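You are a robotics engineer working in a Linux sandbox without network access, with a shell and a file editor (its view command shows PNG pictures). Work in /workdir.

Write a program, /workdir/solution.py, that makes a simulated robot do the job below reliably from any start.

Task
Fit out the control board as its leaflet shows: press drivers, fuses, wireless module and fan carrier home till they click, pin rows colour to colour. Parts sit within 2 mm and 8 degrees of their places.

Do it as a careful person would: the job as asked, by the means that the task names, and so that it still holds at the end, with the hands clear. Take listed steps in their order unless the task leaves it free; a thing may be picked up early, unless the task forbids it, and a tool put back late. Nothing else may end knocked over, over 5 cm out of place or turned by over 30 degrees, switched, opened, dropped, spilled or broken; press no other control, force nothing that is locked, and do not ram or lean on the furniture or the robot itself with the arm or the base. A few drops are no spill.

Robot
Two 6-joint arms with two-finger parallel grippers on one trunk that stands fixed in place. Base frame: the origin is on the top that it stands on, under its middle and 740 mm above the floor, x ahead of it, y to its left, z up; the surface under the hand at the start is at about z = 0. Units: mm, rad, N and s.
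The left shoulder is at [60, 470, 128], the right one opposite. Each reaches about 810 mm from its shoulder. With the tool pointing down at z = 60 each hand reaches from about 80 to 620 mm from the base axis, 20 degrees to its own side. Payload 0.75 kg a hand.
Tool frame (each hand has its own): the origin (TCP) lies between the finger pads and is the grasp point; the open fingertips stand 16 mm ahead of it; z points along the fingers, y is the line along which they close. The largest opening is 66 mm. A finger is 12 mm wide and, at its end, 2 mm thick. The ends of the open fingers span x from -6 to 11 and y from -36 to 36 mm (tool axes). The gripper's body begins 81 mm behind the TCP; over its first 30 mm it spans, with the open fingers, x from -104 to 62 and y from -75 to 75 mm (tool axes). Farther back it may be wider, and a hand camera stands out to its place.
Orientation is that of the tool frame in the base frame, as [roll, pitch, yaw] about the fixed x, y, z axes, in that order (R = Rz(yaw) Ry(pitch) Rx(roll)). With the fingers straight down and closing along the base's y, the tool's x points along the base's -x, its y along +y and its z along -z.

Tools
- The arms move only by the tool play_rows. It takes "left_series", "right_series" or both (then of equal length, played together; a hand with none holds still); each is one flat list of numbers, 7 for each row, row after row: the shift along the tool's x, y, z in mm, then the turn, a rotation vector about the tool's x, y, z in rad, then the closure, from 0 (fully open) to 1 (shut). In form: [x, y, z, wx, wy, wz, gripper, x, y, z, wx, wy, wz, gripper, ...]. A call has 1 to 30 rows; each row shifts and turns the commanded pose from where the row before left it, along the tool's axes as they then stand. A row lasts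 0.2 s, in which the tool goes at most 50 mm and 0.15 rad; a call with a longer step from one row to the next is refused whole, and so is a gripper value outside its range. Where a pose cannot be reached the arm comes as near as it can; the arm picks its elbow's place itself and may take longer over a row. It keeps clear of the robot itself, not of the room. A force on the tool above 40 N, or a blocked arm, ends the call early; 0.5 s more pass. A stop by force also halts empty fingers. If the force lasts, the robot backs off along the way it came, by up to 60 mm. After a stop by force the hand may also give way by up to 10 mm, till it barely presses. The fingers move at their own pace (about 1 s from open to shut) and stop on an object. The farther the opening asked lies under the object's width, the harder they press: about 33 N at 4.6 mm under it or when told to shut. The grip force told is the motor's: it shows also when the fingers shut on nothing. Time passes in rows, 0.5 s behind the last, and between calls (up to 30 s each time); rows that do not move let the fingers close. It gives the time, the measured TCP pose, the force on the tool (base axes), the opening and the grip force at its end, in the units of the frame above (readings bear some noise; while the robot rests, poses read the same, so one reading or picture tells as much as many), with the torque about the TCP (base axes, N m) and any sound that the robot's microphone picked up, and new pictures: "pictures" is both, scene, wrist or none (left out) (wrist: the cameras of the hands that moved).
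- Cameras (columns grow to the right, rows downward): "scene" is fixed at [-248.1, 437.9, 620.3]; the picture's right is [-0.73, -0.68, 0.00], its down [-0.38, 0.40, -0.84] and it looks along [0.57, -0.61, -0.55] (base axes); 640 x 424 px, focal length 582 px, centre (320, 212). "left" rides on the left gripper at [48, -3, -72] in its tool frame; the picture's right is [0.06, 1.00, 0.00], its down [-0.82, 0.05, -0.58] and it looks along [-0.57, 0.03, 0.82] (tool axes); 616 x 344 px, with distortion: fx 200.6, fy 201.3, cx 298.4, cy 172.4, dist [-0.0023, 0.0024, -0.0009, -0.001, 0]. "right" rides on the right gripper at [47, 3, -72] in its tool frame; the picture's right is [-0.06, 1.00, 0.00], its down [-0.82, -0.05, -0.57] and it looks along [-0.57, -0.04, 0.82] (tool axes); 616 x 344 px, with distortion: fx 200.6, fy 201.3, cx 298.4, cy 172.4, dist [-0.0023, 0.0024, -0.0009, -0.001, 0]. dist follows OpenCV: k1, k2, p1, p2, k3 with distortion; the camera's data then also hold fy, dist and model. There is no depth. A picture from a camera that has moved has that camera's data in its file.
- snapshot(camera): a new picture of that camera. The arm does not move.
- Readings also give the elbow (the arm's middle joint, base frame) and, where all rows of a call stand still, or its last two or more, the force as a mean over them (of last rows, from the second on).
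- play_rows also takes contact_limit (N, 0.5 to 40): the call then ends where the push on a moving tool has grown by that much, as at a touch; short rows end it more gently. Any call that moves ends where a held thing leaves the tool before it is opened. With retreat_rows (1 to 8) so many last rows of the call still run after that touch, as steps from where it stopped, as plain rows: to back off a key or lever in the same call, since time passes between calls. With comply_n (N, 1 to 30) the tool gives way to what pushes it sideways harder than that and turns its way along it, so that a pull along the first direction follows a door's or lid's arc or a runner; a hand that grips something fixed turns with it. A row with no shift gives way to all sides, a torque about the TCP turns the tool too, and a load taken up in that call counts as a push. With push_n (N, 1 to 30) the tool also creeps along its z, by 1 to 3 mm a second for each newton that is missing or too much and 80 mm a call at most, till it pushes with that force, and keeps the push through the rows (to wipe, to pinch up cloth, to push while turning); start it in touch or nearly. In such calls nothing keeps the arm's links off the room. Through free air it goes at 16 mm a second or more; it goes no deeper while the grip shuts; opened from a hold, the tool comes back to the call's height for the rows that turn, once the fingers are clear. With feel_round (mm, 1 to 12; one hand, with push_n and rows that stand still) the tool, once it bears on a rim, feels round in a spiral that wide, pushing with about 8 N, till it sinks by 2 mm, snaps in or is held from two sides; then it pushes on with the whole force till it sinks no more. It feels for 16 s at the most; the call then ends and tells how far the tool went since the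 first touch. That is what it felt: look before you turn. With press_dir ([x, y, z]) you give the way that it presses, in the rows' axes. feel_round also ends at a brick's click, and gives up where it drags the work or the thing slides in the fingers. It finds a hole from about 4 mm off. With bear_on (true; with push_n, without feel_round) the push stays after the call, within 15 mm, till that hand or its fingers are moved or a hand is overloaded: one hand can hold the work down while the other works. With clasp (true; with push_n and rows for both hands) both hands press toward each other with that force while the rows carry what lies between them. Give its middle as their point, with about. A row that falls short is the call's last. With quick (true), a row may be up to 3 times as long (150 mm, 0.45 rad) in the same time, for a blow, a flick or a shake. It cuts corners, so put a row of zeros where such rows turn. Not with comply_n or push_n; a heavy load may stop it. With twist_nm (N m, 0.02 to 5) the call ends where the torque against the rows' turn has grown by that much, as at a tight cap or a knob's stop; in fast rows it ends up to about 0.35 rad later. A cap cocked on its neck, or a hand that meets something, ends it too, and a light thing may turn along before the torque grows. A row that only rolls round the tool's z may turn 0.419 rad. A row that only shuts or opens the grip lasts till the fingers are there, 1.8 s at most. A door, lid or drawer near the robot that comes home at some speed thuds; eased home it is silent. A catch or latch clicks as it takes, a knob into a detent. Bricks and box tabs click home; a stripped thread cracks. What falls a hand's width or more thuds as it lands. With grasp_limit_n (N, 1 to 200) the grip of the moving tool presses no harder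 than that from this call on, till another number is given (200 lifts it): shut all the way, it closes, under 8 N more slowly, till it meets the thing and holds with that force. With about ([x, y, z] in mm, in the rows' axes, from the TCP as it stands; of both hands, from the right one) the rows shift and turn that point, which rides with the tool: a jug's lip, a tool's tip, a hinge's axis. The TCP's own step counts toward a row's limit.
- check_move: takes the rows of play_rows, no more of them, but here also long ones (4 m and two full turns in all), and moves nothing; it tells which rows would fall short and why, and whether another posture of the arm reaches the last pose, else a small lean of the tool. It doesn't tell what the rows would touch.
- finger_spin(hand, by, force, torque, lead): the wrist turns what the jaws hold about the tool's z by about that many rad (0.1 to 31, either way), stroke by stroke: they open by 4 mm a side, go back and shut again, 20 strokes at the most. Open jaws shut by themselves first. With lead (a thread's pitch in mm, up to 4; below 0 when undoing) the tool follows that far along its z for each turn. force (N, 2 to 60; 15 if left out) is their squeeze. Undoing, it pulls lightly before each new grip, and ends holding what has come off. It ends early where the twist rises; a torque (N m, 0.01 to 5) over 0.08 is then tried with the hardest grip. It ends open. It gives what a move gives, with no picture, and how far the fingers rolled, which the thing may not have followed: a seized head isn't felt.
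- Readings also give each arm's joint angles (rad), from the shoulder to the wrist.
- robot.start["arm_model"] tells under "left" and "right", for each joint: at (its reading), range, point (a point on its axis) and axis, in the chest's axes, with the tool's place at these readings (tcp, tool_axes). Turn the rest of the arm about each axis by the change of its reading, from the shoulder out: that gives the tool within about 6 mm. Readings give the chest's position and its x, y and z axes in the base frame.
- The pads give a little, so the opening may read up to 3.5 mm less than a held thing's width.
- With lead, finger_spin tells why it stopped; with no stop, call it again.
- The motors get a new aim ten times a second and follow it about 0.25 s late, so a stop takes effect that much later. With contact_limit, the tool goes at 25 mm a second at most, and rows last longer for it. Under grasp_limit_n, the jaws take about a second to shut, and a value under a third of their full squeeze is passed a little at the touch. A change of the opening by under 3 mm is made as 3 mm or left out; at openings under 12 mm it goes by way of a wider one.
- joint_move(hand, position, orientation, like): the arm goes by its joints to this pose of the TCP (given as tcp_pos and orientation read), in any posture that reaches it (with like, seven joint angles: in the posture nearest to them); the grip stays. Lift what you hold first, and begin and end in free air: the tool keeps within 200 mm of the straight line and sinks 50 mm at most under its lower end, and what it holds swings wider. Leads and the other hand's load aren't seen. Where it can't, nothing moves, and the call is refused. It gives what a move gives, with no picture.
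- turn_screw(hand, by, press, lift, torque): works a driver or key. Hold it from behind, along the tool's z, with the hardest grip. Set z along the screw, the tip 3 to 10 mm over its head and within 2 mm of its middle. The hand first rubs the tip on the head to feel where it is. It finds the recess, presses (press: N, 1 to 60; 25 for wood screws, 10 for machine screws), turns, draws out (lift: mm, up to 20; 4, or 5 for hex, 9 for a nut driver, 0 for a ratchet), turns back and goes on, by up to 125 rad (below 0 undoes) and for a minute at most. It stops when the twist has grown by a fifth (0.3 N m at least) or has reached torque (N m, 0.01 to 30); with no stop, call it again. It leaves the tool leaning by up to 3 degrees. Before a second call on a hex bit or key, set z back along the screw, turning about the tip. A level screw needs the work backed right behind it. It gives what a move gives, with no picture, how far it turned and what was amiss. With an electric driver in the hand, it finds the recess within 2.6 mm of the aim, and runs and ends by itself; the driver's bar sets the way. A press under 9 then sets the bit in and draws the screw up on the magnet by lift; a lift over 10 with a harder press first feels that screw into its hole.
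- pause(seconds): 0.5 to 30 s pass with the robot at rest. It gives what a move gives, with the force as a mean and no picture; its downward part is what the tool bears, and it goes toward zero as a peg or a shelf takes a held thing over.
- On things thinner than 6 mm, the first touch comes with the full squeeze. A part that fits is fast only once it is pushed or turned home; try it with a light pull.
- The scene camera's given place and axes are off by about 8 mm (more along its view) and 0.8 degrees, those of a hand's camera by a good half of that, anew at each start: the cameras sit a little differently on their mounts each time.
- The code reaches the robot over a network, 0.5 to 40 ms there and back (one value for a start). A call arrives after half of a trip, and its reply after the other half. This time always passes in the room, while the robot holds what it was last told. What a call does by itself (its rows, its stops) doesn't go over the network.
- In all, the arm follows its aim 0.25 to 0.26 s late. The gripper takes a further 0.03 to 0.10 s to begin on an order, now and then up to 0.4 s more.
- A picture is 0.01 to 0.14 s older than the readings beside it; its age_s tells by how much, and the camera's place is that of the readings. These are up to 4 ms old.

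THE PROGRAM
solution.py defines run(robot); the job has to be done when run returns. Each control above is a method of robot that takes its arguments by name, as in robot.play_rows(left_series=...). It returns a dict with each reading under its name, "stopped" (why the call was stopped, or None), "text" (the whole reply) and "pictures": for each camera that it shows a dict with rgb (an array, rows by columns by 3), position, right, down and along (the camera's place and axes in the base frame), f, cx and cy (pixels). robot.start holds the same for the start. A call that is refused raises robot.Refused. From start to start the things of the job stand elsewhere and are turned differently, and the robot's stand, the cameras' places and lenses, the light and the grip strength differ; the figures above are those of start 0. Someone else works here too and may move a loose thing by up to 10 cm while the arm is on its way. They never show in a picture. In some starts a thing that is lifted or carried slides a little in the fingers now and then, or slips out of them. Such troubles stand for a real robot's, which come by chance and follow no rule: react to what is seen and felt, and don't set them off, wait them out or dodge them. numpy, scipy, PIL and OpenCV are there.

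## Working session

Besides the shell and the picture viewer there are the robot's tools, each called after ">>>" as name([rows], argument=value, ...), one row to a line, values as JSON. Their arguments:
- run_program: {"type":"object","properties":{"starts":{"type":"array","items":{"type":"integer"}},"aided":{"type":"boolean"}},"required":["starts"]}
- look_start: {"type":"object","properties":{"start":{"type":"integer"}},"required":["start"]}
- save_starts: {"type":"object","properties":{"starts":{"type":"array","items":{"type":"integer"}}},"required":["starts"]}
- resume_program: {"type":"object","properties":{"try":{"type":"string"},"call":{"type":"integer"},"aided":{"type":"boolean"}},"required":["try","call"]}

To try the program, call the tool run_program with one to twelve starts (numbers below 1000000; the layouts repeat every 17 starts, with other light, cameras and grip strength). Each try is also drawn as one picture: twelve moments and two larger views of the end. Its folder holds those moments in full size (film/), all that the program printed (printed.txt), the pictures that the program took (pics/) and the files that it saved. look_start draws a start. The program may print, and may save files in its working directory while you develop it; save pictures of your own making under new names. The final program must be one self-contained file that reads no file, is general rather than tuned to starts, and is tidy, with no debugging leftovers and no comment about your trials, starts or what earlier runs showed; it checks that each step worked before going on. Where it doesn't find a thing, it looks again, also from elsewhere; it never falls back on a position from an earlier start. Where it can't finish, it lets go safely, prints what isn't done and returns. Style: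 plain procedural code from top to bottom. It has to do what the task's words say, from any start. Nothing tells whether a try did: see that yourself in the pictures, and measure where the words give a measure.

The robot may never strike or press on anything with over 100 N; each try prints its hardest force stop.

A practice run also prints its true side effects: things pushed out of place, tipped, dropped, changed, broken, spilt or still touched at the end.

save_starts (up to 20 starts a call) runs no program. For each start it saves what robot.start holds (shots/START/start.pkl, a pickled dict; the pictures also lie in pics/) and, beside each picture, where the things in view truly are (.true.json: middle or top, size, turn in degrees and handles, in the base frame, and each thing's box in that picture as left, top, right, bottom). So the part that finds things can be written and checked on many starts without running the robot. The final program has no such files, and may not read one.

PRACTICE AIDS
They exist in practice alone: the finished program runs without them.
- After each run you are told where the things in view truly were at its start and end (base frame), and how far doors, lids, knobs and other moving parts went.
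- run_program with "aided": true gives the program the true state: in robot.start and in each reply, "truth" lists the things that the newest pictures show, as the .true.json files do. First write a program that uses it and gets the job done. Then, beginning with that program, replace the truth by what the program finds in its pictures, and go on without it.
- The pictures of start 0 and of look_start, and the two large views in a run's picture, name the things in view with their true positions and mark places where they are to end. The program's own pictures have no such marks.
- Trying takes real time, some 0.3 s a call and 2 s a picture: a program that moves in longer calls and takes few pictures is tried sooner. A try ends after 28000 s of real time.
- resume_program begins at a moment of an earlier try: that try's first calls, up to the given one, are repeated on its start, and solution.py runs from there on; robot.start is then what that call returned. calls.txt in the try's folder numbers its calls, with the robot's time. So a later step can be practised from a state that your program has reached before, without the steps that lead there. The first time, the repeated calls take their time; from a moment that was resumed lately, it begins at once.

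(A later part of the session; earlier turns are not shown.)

```bash
cd /workdir; cat src/e_find.py src/f_plan.py src/g_survey.py
```

```text
# ---------------------------------------------------------------- the table as a map

CELL, MAP_LOW, MAP_SHAPE = 2.0, np.array([-120.0, -680.0]), (420, 680)
UNSEEN = 105.0      # height taken for what no picture shows to be lower


def height_map(names):
    """Height of the top of these things in each cell."""
    heights = np.zeros(MAP_SHAPE, np.float32)
    hulls = [corners for name in names for corners in apply(things[name]['pose'], corners_of(model_of(name)['boxes']))]
    for corners in sorted(hulls, key=lambda each: each[:, 2].max()):
        outline = cv2.convexHull(((corners[:, 1::-1] - MAP_LOW[::-1]) * 8 / CELL).astype(np.int32))
        cv2.fillConvexPoly(heights, outline, float(corners[:, 2].max()), shift=3)
    return heights


def on_map(grid, points):
    cells = np.clip(np.round((points[..., :2] - MAP_LOW) / CELL).astype(int), 0, np.array(MAP_SHAPE) - 1)
    return grid[cells[..., 0], cells[..., 1]]


def from_above(view, image, z):
    """An image of this view laid on the map at height z."""
    plane = np.array([[0, CELL, MAP_LOW[0]], [CELL, 0, MAP_LOW[1]], [0, 0, z], [0, 0, 1]])
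    H = view['K'] @ inv(camera_of(view))[:3] @ plane
    depth = H[2, 0] * np.arange(MAP_SHAPE[1]) + H[2, 1] * np.arange(MAP_SHAPE[0])[:, None] + H[2, 2]
    laid = cv2.warpPerspective(image.astype(np.float32), H, MAP_SHAPE[::-1], flags=cv2.INTER_LINEAR | cv2.WARP_INVERSE_MAP)
    return laid * (depth > 20)


def disc(radius):
    return cv2.getStructuringElement(cv2.MORPH_ELLIPSE, (2 * int(radius / CELL) + 1,) * 2)


def hover(model, poses, ground):
    """How far the model is above the ground at each pose."""
    points = np.vstack([model['points'][::5], model['hull']]) @ poses[:, :3, :3].transpose(0, 2, 1)
    points += poses[:, None, :3, 3]
    return (points[..., 2] - on_map(ground, points)).min(1)


def ground_map():
    """Heights on which a loose part may rest, a little inside the edges of board and tray."""
    return cv2.erode(height_map(['board', 'tray']), disc(2))


def map_clutter(views):
    """Heights of all that is neither table nor a known thing: no picture shows the table behind it."""
    levels = [60, 45, 30, 20, 12, 6]
    free = np.zeros((len(levels),) + MAP_SHAPE, bool)
    for view in views:
        known = clear_of(view, things) == 0
        plain = blur(np.maximum(likeness(view, whole(view))[TABLE], known), 1.0) * unhidden(view)
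        free |= np.array([from_above(view, plain, z) > 0.6 for z in levels])
    heights = np.full(MAP_SHAPE, UNSEEN, np.float32)
    for z, seen in zip(levels, free):
        heights[seen] = z if z > levels[-1] else 0
    link['clutter'] = cv2.morphologyEx(heights, cv2.MORPH_OPEN, disc(4))


# ---------------------------------------------------------------- finding the things

PARTS = ('blue', 'gold', 'red', 'yellow', 'module')


def merit(clues, model, T):
    """Sum of the clues for this pose, and their mean less what is left unexplained around it."""
    total, count = rate(clues, model, T[None], share=True)
    rims = [np.zeros(1)]
    for clue in clues:
        outside = np.ones(clue['free'].shape, np.uint8)
        fill_hull(outside, clue['K'], apply(clue['to_camera'] @ T, model['hull']))
        away = cv2.distanceTransform(outside, cv2.DIST_L2, 3)
        rims.append(clue['maps'][TABLE][(away > 2) & (away < 7) & (clue['free'] > 0)])
    return total[0], total[0] / (count[0] + 30) + 0.5 * min(np.concatenate(rims).mean() + 0.25, 0)


def middle_of(name):
    return apply(things[name]['pose'], model_of(name)['middle'])


def rough_clues(views, known=()):
    return [clue_from(view, whole(view), known) for view in map(halved, views)]


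def find_large(clues, kind, xs, ys, yaws):
    """The best pose of a large thing that stands on the table."""
    model, poses = models[kind], spread_out(models[kind], [np.eye(3)], xs, ys, yaws)
    poses = distinct(poses, rate(clues, model, poses, 3, 16), 3, 40, 45)
    poses = np.array([climb(clues, model, T, [10, 10, 0.1, 0.1, 0.1, 8], [3, 3, 1.5, 1.5, 1.5]) for T in poses])
    return poses[rate(clues, model, poses, 1.5).argmax()]


def find_leaflets(views):
    for name in ('leaflet', 'second leaflet'):
        clues = rough_clues(views, things)
        T = find_large(clues, 'leaflet', np.arange(480, 800, 15), np.arange(-400, 600, 30), (-10, 0, 10))
        if merit(clues, models['leaflet'], T)[1] > 0.3:
            things[name] = dict(kind='leaflet', pose=T)


def nearest_views(views, point, count):
    """The pictures that show this place largest, clear of the fingers."""
    def size(view):
        p = apply(inv(camera_of(view)), point)
        uv = (pixels(view['K'], p) + 12 * np.array([[1, 1], [1, -1], [-1, 1], [-1, -1]])).astype(np.float32)
        return cv2.remap(unhidden(view), uv[None], None, cv2.INTER_NEAREST).mean() * (p[2] > 30) / (p @ p)

    sizes = np.array([size(view) for view in views])
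    return [views[i] for i in np.argsort(sizes)[-count:] if sizes[i] > 0]


def oddness(views, z):
    """For each cell at height z, the share of the pictures in which table and known things fail to explain it."""
    odd, weights = np.zeros(MAP_SHAPE, np.float32), np.zeros(MAP_SHAPE, np.float32)
    for view in views:
        weight = unhidden(view) * (250 / np.linalg.norm(rays(view, whole(view), 1), axis=2) / camera_of(view)[2, 3]) ** 2
        strange = 1 - usualness(likeness(view, whole(view)), backdrop(view, whole(view), things))
        odd += from_above(view, strange * weight, z)
        weights += from_above(view, weight, z)
    return (odd + 0.03) / (weights + 0.06)


def find_carrier(views):
    """Look for a bar of the carrier's size that stands out at the height of its deck."""
    odd = blur(oddness(views, 31), 2.5)
    poses = spread_out(models['carrier'], [np.eye(3)], np.arange(60, 560, 10), np.arange(-560, 400, 10), np.arange(0, 180, 10))
    lines = [on_map(odd, np.c_[np.full(9, x), spaced(9, 20), np.zeros(9), np.ones(9)] @ poses.transpose(0, 2, 1)).mean(1)
             for x in (-45, -10, 10, 45)]
    scores = np.minimum(lines[1], lines[2]) - np.maximum(lines[0], lines[3])
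    found = [follow_carrier(nearest_views(views, T[:3, 3], 3), T, list(things))
             for T in distinct(poses, scores, 2, 30, 180) if nearest_views(views, T[:3, 3], 1)]
    for T, (_, quality) in sorted(found, key=lambda each: each[1][1]):
        if quality > 0.15:
            things['fan carrier'] = dict(kind='carrier', pose=T, quality=quality)


def follow_carrier(views, T, known):
    model, clues = models['carrier'], clues_around(views, T[:3, 3], 120, known)
    T = refine(views, model, climb(clues, model, T, [5, 5, 5, 2, 2, 3], [3, 3, 1.5, 1.5, 1.5, 0]))
    return T, merit(clues, model, T)


def odds_of(model, poses):
    """A factor up to 1 for each pose, the lower the less it is like a way in which the part rests."""
    off = np.degrees(np.arccos(np.clip(poses[:, 2, :3] @ np.array(model['rests'])[:, 2].T, -1, 1)))
    return np.array(model['odds'])[off.argmin(1)] - 0.008 * np.minimum(off.min(1), 15)


def first_guesses(clues, kind, point, ground, reach):
    """The best few resting poses near point, and the best one's score."""
    model = models[kind]
    steps = spaced(2 * int(reach / 4) + 1, 4.0)
    poses = spread_out(model, model['rests'], point[0] + steps, point[1] + steps, np.arange(0, 360, 20))
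    poses[:, 2, 3] -= np.minimum(hover(model, poses, ground), 0)
    scores = rate(clues, model, poses, 1.5, 4) * odds_of(model, poses)
    return distinct(poses, scores, 6, 10, 35), scores.max()


def locate(views, clues, kind, guesses, ground, before=None):
    """The pose of a loose part, with its merit: from among these guesses or, rather, near where it was before."""
    def resting(poses):
        return -np.minimum((hover(model, poses, ground) / 0.8) ** 2, 25)

    def likely(poses):
        return resting(poses) / 2 + 100 * odds_of(model, poses)

    model, known = models[kind], [] if before is None else [before]
    found = np.array([climb(clues, model, T, [2, 2, 1.5, 8, 8, 10], [1.5] * 3 + [0] * 3, trust=likely) for T in guesses])
    found = [climb(clues, model, T, [1, 1, 1, 5, 5, 5], [0] * 5, trust=resting)
             for T in distinct(found, rate(clues, model, found) * odds_of(model, found), 3, 4, 20) + known]
    found = np.array([refine(views, model, T, ground=ground) for T in found])
    merits = np.array([merit(clues, model, T) for T in found])
    odds = odds_of(model, found) + resting(found) / 200
    odds += [0.06 * any(apart(T, U)[1] < 20 for U in known) for T in found]
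    best = (merits[:, 0] * odds).argmax()
    return found[best], merits[best]


def odd_spots(views, count):
    """Places where something of a part's size stands out from the table and the known things."""
    low, high = (blur(odd ** 3, 2.5) - 1.4 * blur(odd ** 3, 9) for odd in (oddness(views, 9), oddness(views, 22)))
    hidden = (link['clutter'] == UNSEEN) | (height_map(things) > 60)
    bulky = cv2.morphologyEx(link['clutter'], cv2.MORPH_OPEN, disc(20)) > 0
    odd = np.maximum(low, 0.9 * high) * (blur(hidden.astype(np.float32), 14) < 0.25) * ~bulky
    cells = np.argwhere((odd == cv2.dilate(odd, disc(12))) & (odd > 0.03))
    cells = cells[np.argsort(-odd[tuple(cells.T)])[:count]]
    return np.c_[cells * CELL + MAP_LOW, np.where(low > 0.9 * high, 9.0, 20.0)[tuple(cells.T)]]


def find_parts(views, wanted):
    """Give each of these names a part of its kind that the pictures show."""
    known, ground, found = list(things), ground_map(), []
    map_clutter(views)
    for point in odd_spots(views, len(wanted) + 6):
        near = nearest_views(views, point, 3)
        clues = clues_around(near, point, 34, known)
        starts = {kind: first_guesses(clues, kind, point, ground, 5) for kind in PARTS}
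        for kind in sorted(PARTS, key=lambda each: -starts[each][1])[:2]:
            if starts[kind][1] > 0:
                found.append((kind, *locate(near, clues, kind, starts[kind][0], ground)))
    taken = []
    for kind, T, (total, quality) in sorted(found, key=lambda each: -each[2][0] * abs(each[2][1])):
        middle = apply(T, models[kind]['middle'])
        names = [name for name in wanted if name not in things and JOBS[name][0] == kind]
        if quality > 0.08 and all(np.linalg.norm(middle - other) > 12 for other in taken):
            taken.append(middle)
            things.update({name: dict(kind=kind, pose=T, quality=quality) for name in names[:1]})
    map_clutter(views)
# ---------------------------------------------------------------- ways

BODY = np.array([[x * scale, y * scale, z] for z, scale in ((-81, 0.5), (-81, 1), (-120, 1), (-160, 0.7), (-230, 0.5))
                 for x, y in ((62, 0), (62, 35), (40, 75), (0, 75), (-40, 75), (-70, 50), (-104, 35), (-104, 0))])
BODY = np.vstack([BODY, BODY * [1, -1, 1]])


def obstacles(skip=()):
    """Height maps of all but these things, grown for the fingers (tight, roomy) and for the hand."""
    heights = np.maximum(height_map([name for name in things if name not in skip]), link['clutter'])
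    for x, y, radius in ((0, 0, 45), (60, 470, 80), (60, -470, 80)):
        cell = ((np.array([x, y]) - MAP_LOW) / CELL).astype(int)
        cv2.circle(heights, (int(cell[1]), int(cell[0])), int(radius / CELL), 400, -1)
    return [cv2.dilate(heights, disc(radius)) for radius in (2, 6, 16)]


def finger_points(gap):
    corners = np.concatenate([finger_corners(gap, sign) for sign in (1, -1)], axis=1)
    points = np.vstack([np.linspace(near, far, count) for near, far, count in zip(corners, corners[1:], (11, 4, 4))])
    return np.vstack([points, (points + np.roll(points, 2, axis=1)) / 2 * [1, 0, 1] + points * [0, 1, 0]]).reshape(-1, 3)


def headroom(poses, points, heights):
    """Least height over the map of these points at each pose."""
    placed = points @ poses[:, :3, :3].transpose(0, 2, 1) + poses[:, None, :3, 3]
    return (placed[..., 2] - on_map(heights, placed)).min(1)


def room_for(hand, poses, maps):
    """Least height of the hand and its load over the obstacles at each pose."""
    points, load = np.vstack([BODY, finger_points(arms[hand]['gap'])]), arms[hand]['holds']
    if load:
        points = np.vstack([points, apply(load['pose'], models[load['kind']]['points'][::10])])
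    return headroom(np.array(poses), points, maps[2])


def backed(T, distance):
    return T @ shift(0, 0, -distance)


def travel(hand, T, **options):
    """Go to T by the shortest way that clears everything."""
    def drawn_back(U, lift, tuck):
        return shift(*(tuck * unit([60 - U[0, 3], 470 * SIDE[hand] - U[1, 3], 0]) + lift * UP)) @ U

    maps, here, ways = obstacles(), tool_at(hand), []
    enough = min(20, room_for(hand, [here, T], maps).min() - 1)
    for lift, tuck in itertools.product((0, 40, 90, 150), (0, 70, 150)):
        level = max(here[2, 3], T[2, 3]) + lift
        via = [drawn_back(U, share * (level - U[2, 3]), share * tuck) for U, share in
               ((here, 0.3), (here, 1), (T, 1), (T, 0.3))] if lift else []
        if all(joint_room(hand, U) > 0.02 for U in via) and (lift or not tuck):
            stations = [joints_for(hand, U) for U in via + [T]]
            qs = [q for a, b in zip([arms[hand]['q']] + stations, stations)
                  for q in np.linspace(a, b, 2 + int(np.abs(b - a).max() / 0.06))]
            room = room_for(hand, [tool_at(hand, q) for q in qs], maps).min()
            ways.append((max(enough - room, 0), lift + tuck, stations))
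            if room >= enough:
                break
    lack, _, stations = min(ways, key=lambda each: each[:2])
    if lack > 20:
        raise Setback('no free way')
    reply = swing(hand, stations, **options)
    if apart(tool_at(hand), T)[0] > 15 or reply['stopped']:
        raise Setback('the %s hand did not get there' % hand)
    return reply


def park(hand):
    T = pose(turn('y', 180), [200, 330 * SIDE[hand], 200])
    if apart(tool_at(hand), T)[0] > 30:
        travel(hand, T)


# ---------------------------------------------------------------- grips

# Closing axis, height of the middle on the part, width, how far the fingertips pass the middle, use:
# 'seat' from the part's top, 'pass' from elsewhere so that the top stays free, 'move' only to move it.
DRIVER_GRIPS = [(1, 11, 11.2, 4, 'seat'), (0, 11, 14.9, 4, 'seat'), (0, 1.5, 20.3, 4.5, 'pass'),
                (1, 1.5, 15.3, 5, 'pass'), (0, 11, 14.9, 3, 'move'), (2, 5.5, 23, 3, 'move')]
FUSE_GRIPS = [(0, 7, 4.85, 4, 'seat'), (1, 6, 19, 1.2, 'pass'), (0, 6, 4.85, 3, 'move'), (2, 3, 18.5, 1.2, 'move')]
ANY_USE = ['seat', 'pass', 'move']
GRIPS = dict(blue=DRIVER_GRIPS, gold=DRIVER_GRIPS, red=FUSE_GRIPS, yellow=FUSE_GRIPS,
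             module=[(1, 3, 20.2, 1.5, 'seat'), (0, 3, 25.4, 1.5, 'seat'), (0, 2, 25.4, 5, 'pass'), (1, 2, 20.2, 5, 'pass')],
             carrier=[(0, 35, 39.8, 3.5, 'seat'), (1, 35, 39.8, 3.5, 'move')])


def grips_on(kind, T=None):
    """Ways to hold a part: from its top, and from above as it lies at T."""
    for rank, (axis, height, width, depth, use) in enumerate(GRIPS[kind]):
        closing = np.eye(3)[axis]
        if use == 'seat':
            ways = [(lean, rot(np.radians(lean) * closing) @ -UP) for lean in ((0,) if T is None else (0, 15, -15, 28, -28))]
        elif T is not None and abs(T[2, axis]) < 0.6:
            down = unit(T[2, axis] * closing - T[2, :3])
            ways = [(lean, rot(np.radians(lean) * closing) @ down) for lean in (0, 12, -12, 25, -25, 38, -38)]
        else:
            continue
        for (lean, way), flip, less in itertools.product(ways, (1, -1), (0,) if T is None else (0, 0.35, 0.7)):
            if T is None or T[2, :3] @ way < -0.7:
                tool = pose(axes(way, flip * closing), height * UP + depth * (1 - less) * way) @ inv(TIP)
                yield dict(tool=tool, axis=axis, width=width, middle=height * UP,
                           use='move' if use == 'pass' and way[2] < -0.3 else use,
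                           cost=rank + abs(lean) / 8 + 3 * less * depth)


def grip_cost(hand, grip, T, maps, spare):
    """How awkward it is to come down into this grip, opened by spare on each side; inf if it cannot be done."""
    tool = T @ grip['tool']
    poses = np.array([backed(tool, distance) for distance in (0, 8, 20, 45)])
    reach = min(joint_room(hand, U) for U in poses[[0, -1]])
    fingers = np.vstack([finger_points(grip['width'] + 2 * spare), finger_points(grip['width'])[:8]])
    body = headroom(poses, BODY, maps[2]).min()
    if reach < 0.03 or body < -6 or headroom(poses, fingers, maps[0]).min() < 1:
        return np.inf
    return (grip['cost'] + 4 * (headroom(poses[:1], fingers, maps[1])[0] < 1) + max(15 - body, 0) / 3
            + 20 * max(0.2 - reach, 0) + 2 * (5 - spare))


def meetings(left, right, place):
    """Poses of a part at place in which the two hands can hold it by these grips, with their costs."""
    span = unit(left[:3, 2] - right[:3, 2])
    down = left[:3, 2] + right[:3, 2]
    own = axes(down if np.linalg.norm(down) > 0.5 else -left[:3, 0] - right[:3, 0], span)
    for azimuth, lean, roll in itertools.product((0, 25, -25, 50, -50), (0, -25, 25), (0, 15, -15)):
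        T = pose(turn('z', azimuth) @ turn('y', lean) @ turn('x', roll) @ axes(-UP, [0, -1, 0]) @ own.T, place)
        reach = min(joint_room('left', T @ left), joint_room('right', T @ right), joint_room('right', T @ backed(right, 45)))
        if reach > 0.1:
            yield 10 * max(0.5 - reach, 0) + (abs(azimuth) + abs(lean) + abs(roll)) / 40, T
# ---------------------------------------------------------------- looking round

# Camera places for the first look: x, y, and the side and steepness from which the camera looks.
LOOKS = {'left': [(200, 100, 180, 75), (300, 220, 90, 75), (300, 300, 30, 75), (400, 160, 0, 90), (350, -20, 0, 90)],
         'right': [(200, -40, 180, 90), (300, -330, 180, 75), (300, -220, 130, 75), (300, -220, 90, 75), (400, -160, 0, 90)]}
BOARD_SIDES = [(180, 50), (270, 60), (90, 80), (225, 80), (135, 65), (315, 70), (180, 80)]
TRAY_SIDES = [(180, 50), (90, 60), (0, 80), (135, 80), (45, 70), (225, 70), (180, 80)]


def look_round(stray=0):
    """Pictures of the whole table, from places up to stray mm beside the usual ones."""
    views = []
    for hand in SIDE:
        park(OTHER[hand])
        open_to(hand, 66)
        for x, y, azimuth, elevation in LOOKS[hand]:
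            dx, dy, dz, da = link['random'].uniform(-stray, stray, 4)
            T = looking_at(hand, (x + dx, y + dy, 250 - abs(dz)), 0, azimuth + da / 2, elevation)
            if joint_room(hand, T) < 0.05 or room_for(hand, [T], obstacles())[0] < 25:
                T = looking_at(hand, (x, y, 250), 0, azimuth, elevation)
            views.append(view_from(travel(hand, T, pictures='wrist'), hand))
    return views


def look_closely(hand, point, distance, sides, count):
    """Pictures of point from the first of these sides that the hand can get to."""
    views, maps = [], obstacles()
    for azimuth, elevation in sides:
        T = looking_at(hand, point, distance, azimuth, elevation, 15)
        if len(views) < count and joint_room(hand, T) > 0.1 and room_for(hand, [T], maps)[0] > 20:
            park(OTHER[hand])
            views.append(view_from(travel(hand, T, pictures='wrist'), hand))
    return views


def look_at_fixtures():
    return (look_closely('right', things['board']['pose'][:3, 3], 180, BOARD_SIDES, 4)
            + look_closely('left', things['tray']['pose'][:3, 3], 180, TRAY_SIDES, 4))


def sightings_in(views):
    found = []
    for view, name in itertools.product(views, ('board', 'tray')):
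        model, T, mask = models[name], things[name]['pose'], unhidden(view)
        if sighting(view, name, T, mask):
            clues = rough_clues([view])
            T = refine([view], model, climb(clues, model, T, [12, 12, 8, 2, 2, 4], [3, 3, 2, 2, 1.1, 1.1, 1.1, 0]))
            if merit(clues, model, T)[1] > 0.3:
                found.append(sighting(view, name, T, mask))
    return [seen for seen in found if seen]


def find_loose_things(views):
    """Find anew all that is not yet seated."""
    wanted = [name for name in JOBS if not things.get(name, {}).get('seated')]
    for name in wanted:
        things.pop(name, None)
    if 'fan carrier' in wanted:
        find_carrier(views)
    find_parts(views, [name for name in wanted if name != 'fan carrier'])


def survey():
    """Calibrate the arms on board and tray, and find everything."""
    views = look_round()
    for hand in SIDE:
        own = [view for view in views if view['hand'] == hand]
        calibrate_mount(hand, own)
        arms[hand]['table'] = table_colour(own)
    clues = rough_clues(views)
    for name in ('board', 'tray'):
        things[name] = dict(kind=name, pose=find_large(clues, name, np.arange(150, 470, 20), np.arange(-340, 300, 20),
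                                                      np.arange(-60, 61, 15)))
    del clues
    sightings = sightings_in(views)
    calibrate_arms(sightings)
    find_leaflets(views)
    map_clutter(views)
    close = look_at_fixtures()
    calibrate_arms(sightings + sightings_in(close))
    find_loose_things(views + close)


def loose(kind=None):
    """Names of the parts, of one kind or of all, that lie about."""
    return [name for name in JOBS if name in things and not things[name].get('seated') and kind in (None, JOBS[name][0])]


def search(kind, stray):
    """Look round again, and ever more closely till a part of this kind is found."""
    views = look_round(stray)
    find_loose_things(views)
    if not loose(kind):
        views += look_at_fixtures()
        find_loose_things(views)
    if not loose(kind):
        for point in odd_spots(views, 6):
            sides = [(azimuth, 65) for azimuth in link['random'].permutation(np.arange(0, 360, 30))]
            views += look_closely('left' if point[1] > 0 else 'right', point, 140, sides, 1)
        find_loose_things(views)
```

```bash
cd /workdir; cat src/h_work.py
```

```text
# ---------------------------------------------------------------- picking up

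HALF_TURN = pose(turn('z', 180))
SYMMETRIC = ('red', 'yellow', 'carrier')


def others(name):
    return [other for other in things if other != name]


def places_for(name):
    """The poses on the board in which this part is right."""
    place = shift(*JOBS[name][1:])
    return [place, place @ HALF_TURN] if JOBS[name][0] in SYMMETRIC else [place]


def seating_cost(name, grip):
    """How awkward it is for the right hand to put the part in its place with this grip."""
    reach = max(joint_room('right', things['board']['pose'] @ place @ grip['tool']) for place in places_for(name))
    return 20 * max(0.3 - reach, 0) if reach > 0.03 else np.inf


def relocate(name, views):
    """Find the loose thing again in these close pictures."""
    thing, point = things[name], middle_of(name)
    if thing['kind'] == 'carrier':
        T, (_, quality) = follow_carrier(views, thing['pose'], others(name))
    else:
        clues, ground = clues_around(views, point, 36, others(name)), ground_map()
        guesses = first_guesses(clues, thing['kind'], point, ground, 8)[0]
        T, (_, quality) = locate(views, clues, thing['kind'], guesses, ground, thing['pose'])
    print('   relocate', name, np.round(between(thing['pose'], T) * [1, 1, 1, 57, 57, 57], 1), round(quality, 2))  # DEBUG
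    if quality < 0.1:
        raise Setback('it is not where it was')
    thing.update(pose=T, quality=quality)


def best_grip(hand, name, uses, T=None, near=None):
    """The least awkward grip for one of these uses, or None; near is a tool pose to stay close to."""
    T, maps, best = things[name]['pose'] if T is None else T, obstacles([name]), dict(total=np.inf)
    T = shift(0, 0, np.clip(-hover(models[JOBS[name][0]], T[None], ground_map())[0], 0, 3)) @ T
    for grip in sorted(grips_on(JOBS[name][0], T), key=lambda each: each['cost']):
        for spare in (5, 2.5):
            if grip['use'] in uses and grip['cost'] < best['total']:
                total = grip_cost(hand, grip, T, maps, spare)
                total += 0 if near is None else apart(near, T @ grip['tool'])[1] / 25
                if uses == ['pass']:
                    total += 1.5 * (grip['tool'][2, 0] < -0.5)
                if uses == ['seat']:
                    total += seating_cost(name, grip)
                best = min(best, dict(grip, spare=spare, total=total), key=lambda each: each['total'])
    return best if best['total'] < np.inf else None


def close_on(hand, name, grip, T):
    """Shut the fingers on a thing at T, which squares it up between them."""
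    set_gap(hand, 0)
    print('   gap', hand, arms[hand]['gap'], grip['width'], arms[hand]['squeeze'], arms[hand]['force'])  # DEBUG
    if not max(grip['width'] - 4.5, 2) < arms[hand]['gap'] < grip['width'] + 1.5:
        set_gap(hand, max(grip['width'], arms[hand]['gap']) + 6)
        glide(hand, backed(tool_at(hand), 45))
        raise Setback('the grip missed')
    held = inv(tool_at(hand)) @ T
    closing, middle = held[:3, grip['axis']], apply(held, grip['middle'])
    square = pose(rot(np.cross(closing * np.sign(closing[1]), [0, 1, 0])))
    arms[hand]['holds'] = dict(grip, name=name, kind=JOBS[name][0],
                               pose=shift(middle[0], 0, middle[2]) @ square @ shift(*-middle) @ held)


def load_pose(hand):
    return tool_at(hand) @ arms[hand]['holds']['pose']


def see_load(hand, views, doubt=1.0):
    """Measure how the thing sits in the hand, and which way round it is."""
    load = arms[hand]['holds']
    model, T, frame = models[load['kind']], load_pose(hand), tool_at(hand)[:3, :3]
    clues = clues_around(views, apply(T, model['middle']), model['radius'] + 12 * doubt, list(things))
    T = climb(clues, model, T, np.array([1.5, 0.5, 1.5, 2, 5, 2]) * [doubt, 1, doubt, 1, doubt, 1], [1.5] * int(2 * doubt) + [0] * 3, frame)
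    T = refine(views, model, T, leeway=(1.5, 1.5, 1.5, 4, 4, 4))
    new = inv(tool_at(hand)) @ T  # DEBUG
    D = new @ inv(load['pose'])  # DEBUG
    print('   load', hand, np.round(apply(new, model['middle']) - apply(load['pose'], model['middle']), 1), np.round(np.degrees(rotvec(D[:3, :3])), 1), np.round(merit(clues, model, T), 2), 'flipped', np.round(merit(clues, model, T @ HALF_TURN), 2), 'gap', arms[hand]['gap'])  # DEBUG
    load['pose'] = inv(tool_at(hand)) @ T


def pick(hand, name, uses):
    park(OTHER[hand])
    views, grip = [], None
    for distance in (65, 28, 0):
        grip = best_grip(hand, name, uses, near=tool_at(hand) if grip else None)
        if not grip:
            raise Setback('no way to grip it')
        T = things[name]['pose'] @ grip['tool']
        print('   grip', hand, grip['use'], grip['axis'], round(grip['total'], 1), grip['spare'], T[:3, 2].round(2), T[:3, 3].round())  # DEBUG
        open_to(hand, grip['width'] + 2 * grip['spare'])
        if distance:
            views.append(view_from(travel(hand, backed(T, distance), pictures='wrist'), hand))
            relocate(name, views)
    if np.linalg.norm(between(T, tool_at(hand))[[0, 1, 3, 4, 5]] * [1, 1, 30, 30, 30]) > 4:
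        travel(hand, backed(T, 25))
    settle(hand, T)
    print('   at', between(T, tool_at(hand)).round(2), arms[hand]['force'])  # DEBUG
    close_on(hand, name, grip, things[name]['pose'])
    del things[name]
    glide(hand, shift(0, 0, 45) @ tool_at(hand))


def release(hand):
    """Open the fingers and draw them back; returns a picture from there."""
    load, arms[hand]['holds'] = arms[hand]['holds'], None
    set_gap(hand, load['width'] + 8)
    return view_from(glide(hand, backed(tool_at(hand), 35), pictures='wrist'), hand)


# ---------------------------------------------------------------- setting down within reach

def free_spots(radius, hands, near):
    """Places on the bare table that these hands reach, the roomiest and nearest first."""
    room = cv2.distanceTransform((obstacles()[0] < 1).astype(np.uint8), cv2.DIST_L2, 3) * CELL
    spots = np.array(list(itertools.product(np.arange(130, 500, 15), np.arange(-540, 400, 15), [0.0])))
    cost = np.maximum(radius - on_map(room, spots), 0) + np.linalg.norm(spots[:, :2] - near, axis=1) / 15
    for hand in hands:
        cost += np.maximum(np.abs(np.hypot(spots[:, 0] - 60, spots[:, 1] - 470 * SIDE[hand]) - 400) - 150, 0)
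    return spots[np.argsort(cost)]


def plan_setting_down(hand):
    """A resting pose for the load from which it is easily taken further, and the tool's pose for that."""
    load, maps, plans = arms[hand]['holds'], obstacles(), []
    model, fingers = models[load['kind']], finger_points(load['width'] + 8)
    rest = min(model['rests'], key=lambda R: (load['pose'][:3, :3] @ R[2])[2])
    large = load['kind'] == 'carrier'
    spots = free_spots(110, {hand, 'right'}, (320, -400)) if large else free_spots(45, SIDE, (230, 0))
    for spot in spots[:120:10]:
        for T in spread_out(model, [rest], spot[:1], spot[1:2], np.arange(0, 360, 30)):
            tool = T @ inv(load['pose'])
            tool[2, 3] += max(0.5 - apply(tool, fingers)[:, 2].min(), 0)
            if (min(joint_room(hand, tool), joint_room(hand, shift(0, 0, 40) @ tool)) > 0.1
                    and room_for(hand, [tool], maps)[0] > -1 and headroom(tool[None], BODY, maps[2])[0] > 5):
                grip = best_grip('right', load['name'], ['seat'], T) or best_grip('left', load['name'], ['pass'], T)
                plans.append(((grip['total'] if grip else 50) + apart(tool, tool_at(hand))[1] / 200, T, tool))
        if plans and min(plan[0] for plan in plans) < 6:
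            break
    if not plans:
        raise Setback('no place to set it down')
    return min(plans, key=lambda each: each[0])[1:]


def set_down(hand):
    load = arms[hand]['holds']
    T, tool = plan_setting_down(hand)
    print('   set down', hand, T[:3, 3].round(), tool[:3, 2].round(2))  # DEBUG
    park(OTHER[hand])
    travel(hand, shift(0, 0, 35) @ tool)
    settle(hand, tool, 1.5)
    things[load['name']] = dict(kind=load['kind'], pose=T)
    relocate(load['name'], [release(hand)])


def easiest_pick(name):
    """Cost and hand of the least awkward grip of any use."""
    return min(((best_grip(hand, name, ANY_USE) or dict(total=np.inf))['total'], hand) for hand in SIDE)


def shift_aside(name):
    cost, hand = easiest_pick(name)
    if cost == np.inf:
        raise Setback('no way to grip the %s' % name)
    pick(hand, name, ANY_USE)
    set_down(hand)


def neighbours(kind, T, distance):
    """The loose things that come this near, seen from above, to a part at T; the nearest first."""
    own, gaps = apply(T, models[kind]['points'][::8])[:, None, :2], {}
    for name in loose():
        if things[name]['pose'] is not T:
            gaps[name] = np.linalg.norm(own - apply(things[name]['pose'], model_of(name)['points'][::8])[:, :2], axis=2).min()
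    return sorted((name for name in gaps if gaps[name] < distance), key=gaps.get)


# ---------------------------------------------------------------- from hand to hand

def plan_meeting(pairs):
    """The best of these pairs of tool poses on a part (cost, left, right), and the part's pose for it."""
    maps, plans, spot = obstacles(), [], free_spots(40, SIDE, (230, 0))[0]
    for (number, (extra, left, right)), height in itertools.product(enumerate(pairs), (60, 130, 200)):
        for cost, T in meetings(left, right, spot + height * UP):
            room = headroom(np.array([T @ left, T @ right]), BODY, maps[2]).min()
            if room > 10 and extra < np.inf:
                plans.append((extra + cost + max(25 - room, 0) / 15 + height / 60, number, T))
    if not plans:
        raise Setback('the hands cannot meet')
    return min(plans, key=lambda each: each[0])[1:]


def hand_over():
    load = arms['left']['holds']
    grips = [grip for grip in grips_on(load['kind']) if grip['axis'] != load['axis']]
    number, T = plan_meeting([(seating_cost(load['name'], grip), inv(load['pose']), grip['tool']) for grip in grips])
    grip = grips[number]
    views = [view_from(travel('left', T @ inv(load['pose']), pictures='wrist'), 'left')]
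    print('   meet', T[:3, 3], tool_at('left')[:3, 2], (T @ grip['tool'])[:3, 2], arms['left']['q'], joints_for('right', T @ grip['tool']))  # DEBUG
    see_load('left', views)
    open_to('right', grip['width'] + 10)
    for move, distance in ((travel, 50), (glide, 18)):
        views.append(view_from(move('right', backed(load_pose('left') @ grip['tool'], distance), pictures='wrist'), 'right'))
        see_load('left', views)
    T = load_pose('left')
    settle('right', T @ grip['tool'])
    print('   at', between(T @ grip['tool'], tool_at('right')).round(2), arms['right']['force'])  # DEBUG
    close_on('right', load['name'], grip, T)
    see_load('right', [release('left'), snap('right')])
    park('left')


def inspect():
    """Show the right hand's load to the left camera, from the side."""
    load = arms['right']['holds']
    right, middle = inv(load['pose']), models[load['kind']]['middle']
    sides = [backed(pose(axes(sign * right[:3, 1], -sign * right[:3, 0]), middle) @ inv(TIP), 35) for sign in (1, -1)]
    number, T = plan_meeting([(0, left, right) for left in sides])
    own = view_from(travel('right', T @ right, pictures='wrist'), 'right')
    open_to('left', 50)
    see_load('right', [view_from(travel('left', load_pose('right') @ sides[number], pictures='wrist'), 'left'), own], 2.5)
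    park('left')


def fetch(name):
    """Get the part into the right hand, held from its top."""
    for _ in range(4):
        direct, passed = best_grip('right', name, ['seat']), best_grip('left', name, ['pass'])
        least = easiest_pick(name)[0]
        near = [other for other in neighbours(JOBS[name][0], things[name]['pose'], 40) if easiest_pick(other)[0] < least - 8]
        if near:
            shift_aside(near[0])
        elif direct and direct['total'] < least + 8:
            return pick('right', name, ['seat'])
        elif passed and passed['total'] < least + 8:
            pick('left', name, ['pass'])
            return hand_over()
        else:
            shift_aside(name)
    raise Setback('it cannot be taken from its top')


# ---------------------------------------------------------------- pressing home

def see_board(view):
    """The board's pose as this picture of the right hand shows it."""
    mask, load = clear_of(view, [name for name in things if name in JOBS]), arms['right']['holds']
    if load:
        for corners in corners_of(models[load['kind']]['boxes'] + np.r_[[-1.5] * 3, [1.5] * 3, 0]):
            fill_hull(mask, view['K'], apply(inv(arms['right']['mount']) @ load['pose'], corners))
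    T = refine([view], models['board'], things['board']['pose'], leeway=(3, 3, 3, 1, 1, 1), masks=[mask])
    print('   board', (between(things['board']['pose'], T) * [1, 1, 1, 57, 57, 57]).round(2))  # DEBUG
    return T


def line_up(name):
    """Bring the pins just over their holes; returns the part's place as the right hand sees it."""
    load, board, model = arms['right']['holds'], things['board']['pose'], models[JOBS[name][0]]
    place = max(places_for(name), key=lambda each: joint_room('right', board @ each @ inv(load['pose'])))

    def over(height):
        return board @ place @ shift(0, 0, model['pins'] + height) @ inv(load['pose'])

    if joint_room('right', over(0)) < 0 or over(0)[2, 2] > -0.8 or apply(inv(load['pose']), TIP[:3, 3])[2] < -1.2:
        raise Setback('it sits badly in the fingers')
    for move, height in ((travel, 28), (glide, 9)):
        view = view_from(move('right', over(height), pictures='wrist'), 'right')
        if load['kind'] == 'carrier':
            see_load('right', [view], 2.0)
        board = see_board(view)
    settle('right', over(2.5), 0.6, model['radius'] + 15)
    glide('right', shift(0, 0, -1.5) @ tool_at('right'))
    return board @ place


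def push(force, rows, **options):
    reply = stay('right', rows, push_n=force, press_dir=(-tool_at('right')[2, :3]).tolist(), **options)
    print('   push', force, [l[-20:] for l in reply['text'].split('\n') if 'went' in l], arms['right']['force'], arms['right']['gap'])  # DEBUG
    return reply


def plug_in(goal, clicks):
    """Feel for the holes, then push till it clicks; tells whether the pins went in."""
    pins = models[arms['right']['holds']['kind']]['pins']
    print('   over', (between(goal, load_pose('right')) * [1, 1, 1, 57, 57, 57]).round(2))  # DEBUG
    caught = push(12, 5, feel_round=3)['stopped']
    for force in (20, 29):
        off = between(goal, load_pose('right'))
        print('   now', (off * [1, 1, 1, 57, 57, 57]).round(2))  # DEBUG
        if link['clicks'] == clicks and (off[2] < pins - 2.5 or force == 20 and (caught or np.hypot(*off[:2]) < 1.5)):
            push(force, 20)
    return link['clicks'] > clicks or between(goal, load_pose('right'))[2] < pins - 3


def press_top(goal, kind):
    """Press on the part with the shut fingertips."""
    model = models[kind]
    top = apply(goal, [0, 0, model['boxes'][:, 5].max()])
    T = pose(axes(-UP, tool_at('right')[:3, 1]), top + 5 * UP) @ inv(TIP)
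    set_gap('right', 0)
    settle('right', T)
    glide('right', shift(0, 0, -2) @ tool_at('right'))
    push(27, 25)
    open_to('right', 30)
    return view_from(glide('right', backed(T, 35), pictures='wrist'), 'right')


def press_home(name):
    kind, clicks = JOBS[name][0], link['clicks']
    for attempt in range(3):
        if attempt and kind != 'carrier':
            inspect()
        goal = line_up(name)
        if plug_in(goal, clicks):
            break
        glide('right', shift(0, 0, 30) @ tool_at('right'))
    else:
        raise Setback('it does not go in')
    view = release('right')
    if link['clicks'] == clicks:
        view = press_top(goal, kind)
    things[name] = dict(kind=kind, pose=things['board']['pose'] @ shift(*JOBS[name][1:]))
    goal = see_board(view) @ shift(*JOBS[name][1:])
    height = between(goal, refine([view], models[kind], goal, leeway=(0.1, 0.1, 4, 1, 1, 1)))[2]
    clues = clues_around([view], goal[:3, 3], models[kind]['radius'] + 15, others(name))
    print('   seated', link['clicks'] - clicks, round(height, 2), [np.round(merit(clues, model_of(name), U), 2) for U in (goal, goal @ HALF_TURN, goal @ shift(0, 0, 4))])  # DEBUG
    if merit(clues, models[kind], goal)[0] < 0 or link['clicks'] == clicks and height > 1.2:
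        raise Setback('it is not home')
    things[name]['seated'] = True


# ---------------------------------------------------------------- the job

def let_go():
    """Set down what the hands hold and take them out of the way."""
    for hand in sorted(arms, key=lambda each: bool(arms[each]['holds'])):
        try:
            if arms[hand]['holds']:
                set_down(hand)
            park(hand)
        except Setback as setback:
            print('%s hand: %s' % (hand, setback))


def fit(name):
    """Put one part in its place, of equal ones the handiest."""
    kind = JOBS[name][0]
    if not loose(kind):
        raise Setback('it is not to be seen')
    handiest = min(loose(kind), key=lambda each: easiest_pick(each)[0])
    swapped = {name: handiest, handiest: name}
    things.update({swapped[each]: things.pop(each) for each in swapped if each in things})
    for other in neighbours(kind, things['board']['pose'] @ places_for(name)[0], 25):
        if other != name:
            shift_aside(other)
    fetch(name)
    press_home(name)


def run(robot):
    begin(robot)
    build_models()
    survey()
    for name in JOBS:
        for attempt in range(7):
            try:
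                link['hook'](name, attempt)  # DEBUG
                if attempt:
                    search(JOBS[name][0], 20 * (attempt - 1))
                fit(name)
                break
            except Setback as setback:
                print('%s: %s' % (name, setback))
                let_go()
        else:
            break
    let_go()
    left = [name for name in JOBS if not things.get(name, {}).get('seated')]
    print('not done: ' + ', '.join(left) if left else 'all parts are home')
```

```bash
cd /workdir; ls runs/018*; cat dev/common.py dev/sh.py dev/t17.py dev/wrap.py
```

```text
runs/018_start0:
calls.txt
film
film.png
log.pkl
pics
printed.txt
solution.py
state_116.pkl
state_175.pkl
state_22.pkl
state_236.pkl
state_284.pkl
state_324.pkl
state_356.pkl
state_357.pkl
state_387.pkl
state_49.pkl
state_85.pkl

runs/018_start14:
calls.txt
film
film.png
log.pkl
pics
printed.txt
solution.py
state_114.pkl
state_116.pkl
state_169.pkl
state_211.pkl
state_22.pkl
state_246.pkl
state_265.pkl
state_307.pkl
state_335.pkl
state_354.pkl
state_76.pkl

runs/018_start16:
calls.txt
film
film.png
log.pkl
pics
printed.txt
solution.py
state_138.pkl
state_171.pkl
state_201.pkl
state_21.pkl
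state_231.pkl
state_261.pkl
state_274.pkl
state_299.pkl
state_321.pkl
state_343.pkl
state_369.pkl
state_56.pkl
state_91.pkl

runs/018_start3:
calls.txt
film
film.png
log.pkl
pics
printed.txt
solution.py
state_138.pkl
state_165.pkl
state_199.pkl
state_22.pkl
state_221.pkl
state_261.pkl
state_262.pkl
state_299.pkl
state_322.pkl
state_408.pkl
state_423.pkl
state_43.pkl
state_438.pkl
state_488.pkl
state_491.pkl
state_506.pkl
state_541.pkl
state_87.pkl
state_91.pkl

runs/018_start6:
calls.txt
film
film.png
log.pkl
pics
printed.txt
solution.py
state_130.pkl
state_159.pkl
state_162.pkl
state_177.pkl
state_22.pkl
state_239.pkl
state_269.pkl
state_298.pkl
state_322.pkl
state_344.pkl
state_366.pkl
state_391.pkl
state_415.pkl
state_51.pkl
state_55.pkl
state_98.pkl

runs/018_start7:
calls.txt
film
film.png
log.pkl
pics
printed.txt
solution.py
state_160.pkl
state_184.pkl
state_22.pkl
state_228.pkl
state_240.pkl
state_263.pkl
state_322.pkl
state_357.pkl
state_388.pkl
state_420.pkl
state_55.pkl
state_99.pkl
import sys; sys.path[:0]=['/workdir','/workdir/dev']
import sol
from sol import *
import pickle,types,time,os,json
from wrap import load
np.set_printoptions(precision=2,suppress=True,linewidth=170)
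RUNS=['007_start0','007_start3']+['008_start%d'%s for s in(4,5,6,8,9,13,14,16)]
def tile(ims,cols,name):
    h=max(i.shape[0] for i in ims); w=max(i.shape[1] for i in ims)
    ims=[cv2.copyMakeBorder(np.ascontiguousarray(i),0,h-i.shape[0],0,w-i.shape[1],cv2.BORDER_CONSTANT) for i in ims]
    while len(ims)%cols: ims.append(np.zeros_like(ims[0]))
    cv2.imwrite(name,np.vstack([np.hstack(ims[i:i+cols]) for i in range(0,len(ims),cols)]))
def open_run(run):
    L=load(f'/workdir/runs/{run}/log.pkl'); begin(types.SimpleNamespace(start=L[0]['r'])); V=[]
    for e in L[1:]:
        if 'left_tcp_pos' in e['r']: note_readings(e['r'])
        for h in e['r'].get('pictures') or {}:
            if h in SIDE: v=view_from(e['r'],h); v['tag']=e['tag']; v['n']=e['n']; V.append(v)
    return L,V
def overlay(view,model,T,sc=3,pad=10,win=None,label=''):
    win=window(view,model,T,pad) if win is None else win
    if win[2]-win[0]<2 or win[3]-win[1]<2: return np.zeros((10,10,3),np.uint8)
    lab,z=render(view,model,T,win,sc)
    im=cv2.resize(np.ascontiguousarray(view['rgb'][win[1]:win[3],win[0]:win[2],::-1]),None,fx=sc,fy=sc,interpolation=cv2.INTER_CUBIC)
    e=np.zeros(lab.shape,bool); e[:,:-1]|=lab[:,1:]!=lab[:,:-1]; e[:-1]|=lab[1:]!=lab[:-1]
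    im[e]=(im[e]*0.45+np.array([255,255,0])*0.55).astype(np.uint8); im=np.ascontiguousarray(im[::-1,::-1])
    cv2.putText(im,label,(2,12),0,0.4,(0,255,255),1); return im
def open_state(run,tag='survey'):
    L,V=open_run(run); a,t,c,n=pickle.load(open(f'/workdir/runs/{run}/state_{tag}.pkl','rb')); arms.update(a); things.update(t); link['clutter']=c
    return L,V
def jac(hand,q):
    T=forward(hand,q); R=T[:3,:3]; cols=[]
    for k in range(6):
        s=between(T,forward(hand,q+1e-5*np.eye(6)[k]))/1e-5; cols.append(np.r_[R@s[:3]/1000,R@s[3:]])
    return np.array(cols).T
def open_resumed(run,state):
    L=load(f'/workdir/runs/{run}/log.pkl'); a,t,c,n=pickle.load(open(state,'rb')); arms.update(a); things.clear(); things.update(t); link.update(clutter=c,random=np.random.default_rng(0)); V=[]
    for e in L[1:]:
        if 'left_tcp_pos' in e['r']: note_readings(e['r'])
        for h in e['r'].get('pictures') or {}:
            if h in SIDE: v=view_from(e['r'],h); v['tag']=e['tag']; v['n']=e['n']; V.append(v)
    return L,V
import sys; sys.path[:0]=['/workdir/dev']
from wrap import load
import cv2,numpy as np
# sh.py out cols scale x0,y0,x1,y1 run:sel,sel ...
out=sys.argv[1]; cols=int(sys.argv[2]); sc=float(sys.argv[3]); x0,y0,x1,y1=map(int,sys.argv[4].split(',')); ims=[]
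for a in sys.argv[5:]:
    run,sels=a.split(':'); L=load(f'/workdir/runs/{run}/log.pkl')
    for sel in sels.split(','):
        for e in L:
            if sel==str(e['n']) or sel==e['tag'] or ('-' in sel and sel[0].isdigit() and int(sel.split('-')[0])<=e['n']<=int(sel.split('-')[1])):
                for c,p in (e['r'].get('pictures') or {}).items():
                    im=p['rgb'][::-1,::-1,::-1] if c!='scene' else p['rgb'][:,:,::-1]
                    im=cv2.resize(np.ascontiguousarray(im[y0:y1,x0:x1]),None,fx=sc,fy=sc,interpolation=cv2.INTER_CUBIC if sc>=1 else cv2.INTER_AREA)
                    cv2.putText(im,f"{run[4:].replace('start','s')} {e['n']} {e['tag']} {c[0]}",(4,14),0,0.45,(0,255,255),1); ims.append(im)
h=max(i.shape[0] for i in ims); w=max(i.shape[1] for i in ims)
ims=[cv2.copyMakeBorder(i,0,h-i.shape[0],0,w-i.shape[1],cv2.BORDER_CONSTANT) for i in ims]
while len(ims)%cols: ims.append(np.zeros_like(ims[0]))
cv2.imwrite(out,np.vstack([np.hstack(ims[i:i+cols]) for i in range(0,len(ims),cols)]))
from common import *
run,a,b=sys.argv[1],int(sys.argv[2]),int(sys.argv[3])
L=load(f'/workdir/runs/{run}/log.pkl')
for e in L[a:b+1]:
    r=e['r']; print(e['n'],r.get('time'),{k:v for k,v in e['kw'].items() if 'series' not in k and k!='press_dir'},[l for l in r['text'].split('\n') if not l.startswith(('left','right','chest','time'))],r.get('right_force'),r.get('right_moment'),[(x['centre'],x['yaw'],x['tilt']) for x in r.get('truth') or [] if sys.argv[4] in x['name']],[k for k in r if k not in L[0]['r']])
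import pickle,time,zlib
class Logged:
    """robot wrapper that keeps every call and reply"""
    def __init__(s,robot):
        s._r=robot; s.start=robot.start; s.Refused=robot.Refused; s.tag=''; s.n=0
        s.f=open('log.pkl','wb'); s._put('start',{},robot.start)
    def _put(s,name,kw,r):
        pickle.dump(dict(n=s.n,name=name,kw=kw,r=dict(r),tag=s.tag),s.f); s.f.flush(); s.n+=1
    def __getattr__(s,name):
        f=getattr(s._r,name)
        def g(**kw):
            r=f(**kw); s._put(name,kw,r); return r
        return g
def load(path):
    out=[]
    with open(path,'rb') as f:
        while True:
            try: out.append(pickle.load(f))
            except Exception: return out
```

```bash
cd /workdir; for s in 0 16; do echo "#### $s"; grep -v "^   grip\|^   at\|^   meet\|^   board" runs/018_start$s/printed.txt | cut -c1-170 | awk '/== wireless module 0/{p=1} p' ; done
```

```text
#### 0
== wireless module 0 call 356 cpu 70
wireless module: no way to grip the wireless module
== wireless module 1 call 357 cpu 71
   relocate wireless module [ 0.5  0.3 -0.5  1.5 -0.4 -0.3] 0.39
   relocate wireless module [ 0.3  0.3 -0.2 -0.6  4.9  0.7] 0.42
   gap right 19.2 20.2 33.3 [2.7 1.8 7.8]
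   over [-1.34 -0.1   6.84  0.13 -0.26 -0.05]
   HEARD ['heard: snap']
   STOPPED right stopped in row 5 (right hand): it sank and bears again, or is held from two sides; the commanded pose is now the measured one 19.2 [ 0.3 -0.6  2.1]
   push 12 ['ch: [0.7, 0.3, -5.6]'] [ 0.3 -0.6  2.1] 19.2
   now [ 0.24  0.22 -1.04  0.1  -0.77  0.07]
   now [ 0.24  0.22 -1.04  0.1  -0.77  0.07]
   seated 1 -0.16 [array([478.02,   0.24]), array([167.28,   0.03]), array([424.72,   0.21])]
== fan carrier 0 call 387 cpu 79
   relocate fan carrier [ 0.9  0.2 -0.1  0.4 -1.1 -0. ] 0.75
   relocate fan carrier [ 0.1 -0.2  0.1 -0.2 -0.3  0. ] 0.75
   gap right 39.0 39.8 32.5 [-4.9 -1.4  0.8]
   load right [-0.5 -0.1 -0.3] [-0.4  0.1  0.2] [16259.14     0.62] flipped [16689.01     0.63] gap 39.0
   load right [ 0. -0. -0.] [-0.  0.  0.] [16869.05     0.63] flipped [17428.22     0.65] gap 39.0
   over [-0.2  -1.19  7.57  0.21 -0.12  0.12]
   push 12 ['ch: [0.9, 0.8, -3.0]'] [-11.8  -7.7  14.2] 39.0
   now [-0.66 -2.5   3.18  0.06 -0.11  0.92]
   push 20 [] [-11.3  -4.2  25.5] 39.0
   now [-1.11 -2.89  2.78 -0.17 -0.04  0.75]
   push 29 [] [-12.3  -5.7  30.1] 39.0
   push 27 [] [-5.4 -4.  33.2] 0.0
   seated 0 -2.51 [array([8408.92,    0.35]), array([8665.16,    0.37]), array([8887.36,    0.4 ])]
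all parts are home
cpu 82 mem 306
#### 16
== wireless module 0 call 231 cpu 43
   relocate wireless module [ 0.2 -0.6  0.1 -2.9  3.6  0.3] 0.42
   relocate wireless module [-0.5 -0.1  0.7 -0.3  2.4 -0. ] 0.42
   gap right 19.4 20.2 33.1 [-5.6 -6.7  1.9]
   over [ 0.51  0.24  7.56  0.04 -0.18  0.16]
   STOPPED right stopped in row 5 (right hand): it sank and bears again, or is held from two sides; the commanded pose is now the measured one 19.2 [0.7 0.3 3.1]
   push 12 ['h: [-0.2, 0.4, -3.1]'] [0.7 0.3 3.1] 19.2
   now [ 0.22  0.4   2.2  -0.08  0.16  0.15]
   push 20 [] [-5.9 -8.  26. ] 19.2
   now [ 0.61  0.23  0.75  0.44 -0.36  0.14]
   STOPPED right stopped in row 14 (right hand): the force on the tool passed its limit at 42 N (the readings are from after the stop); the commanded pose is now the meas
   push 29 [] [-0.1  0.4  2.5] 19.2
   STOPPED right stopped in row 4 (right hand): the force on the tool passed its limit at 46 N (the readings are from after the stop); the commanded pose is now the measu
   push 27 [] [ 1.   0.6 -0.4] 0.0
   seated 0 2.5 [array([323.61,   0.07]), array([114.79,  -0.07]), array([307.36,   0.07])]
wireless module: it is not home
== wireless module 1 call 261 cpu 45
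wireless module: no way to grip the wireless module
== wireless module 2 call 274 cpu 52
   relocate wireless module [  -1.6    5.3    2.   -17.8  -32.8 -173. ] 0.23
   relocate wireless module [-3.7 -0.7 -2.5 -5.8 17.2 -1.6] 0.26
   STOPPED left stopped in row 4 (left hand): the force on the tool passed its limit at 40 N (the readings are from after the stop); the commanded pose is now the measure
wireless module: the left hand did not get there
== wireless module 3 call 299 cpu 68
wireless module: no way to grip the wireless module
== wireless module 4 call 321 cpu 82
wireless module: no way to grip the wireless module
== wireless module 5 call 343 cpu 96
   STOPPED left stopped in row 8 (left hand): the force on the tool passed its limit at 47 N (the readings are from after the stop); the commanded pose is now the measure
wireless module: the left hand did not get there
== wireless module 6 call 369 cpu 113
wireless module: no way to grip the wireless module
not done: wireless module, fan carrier
cpu 118 mem 306
```

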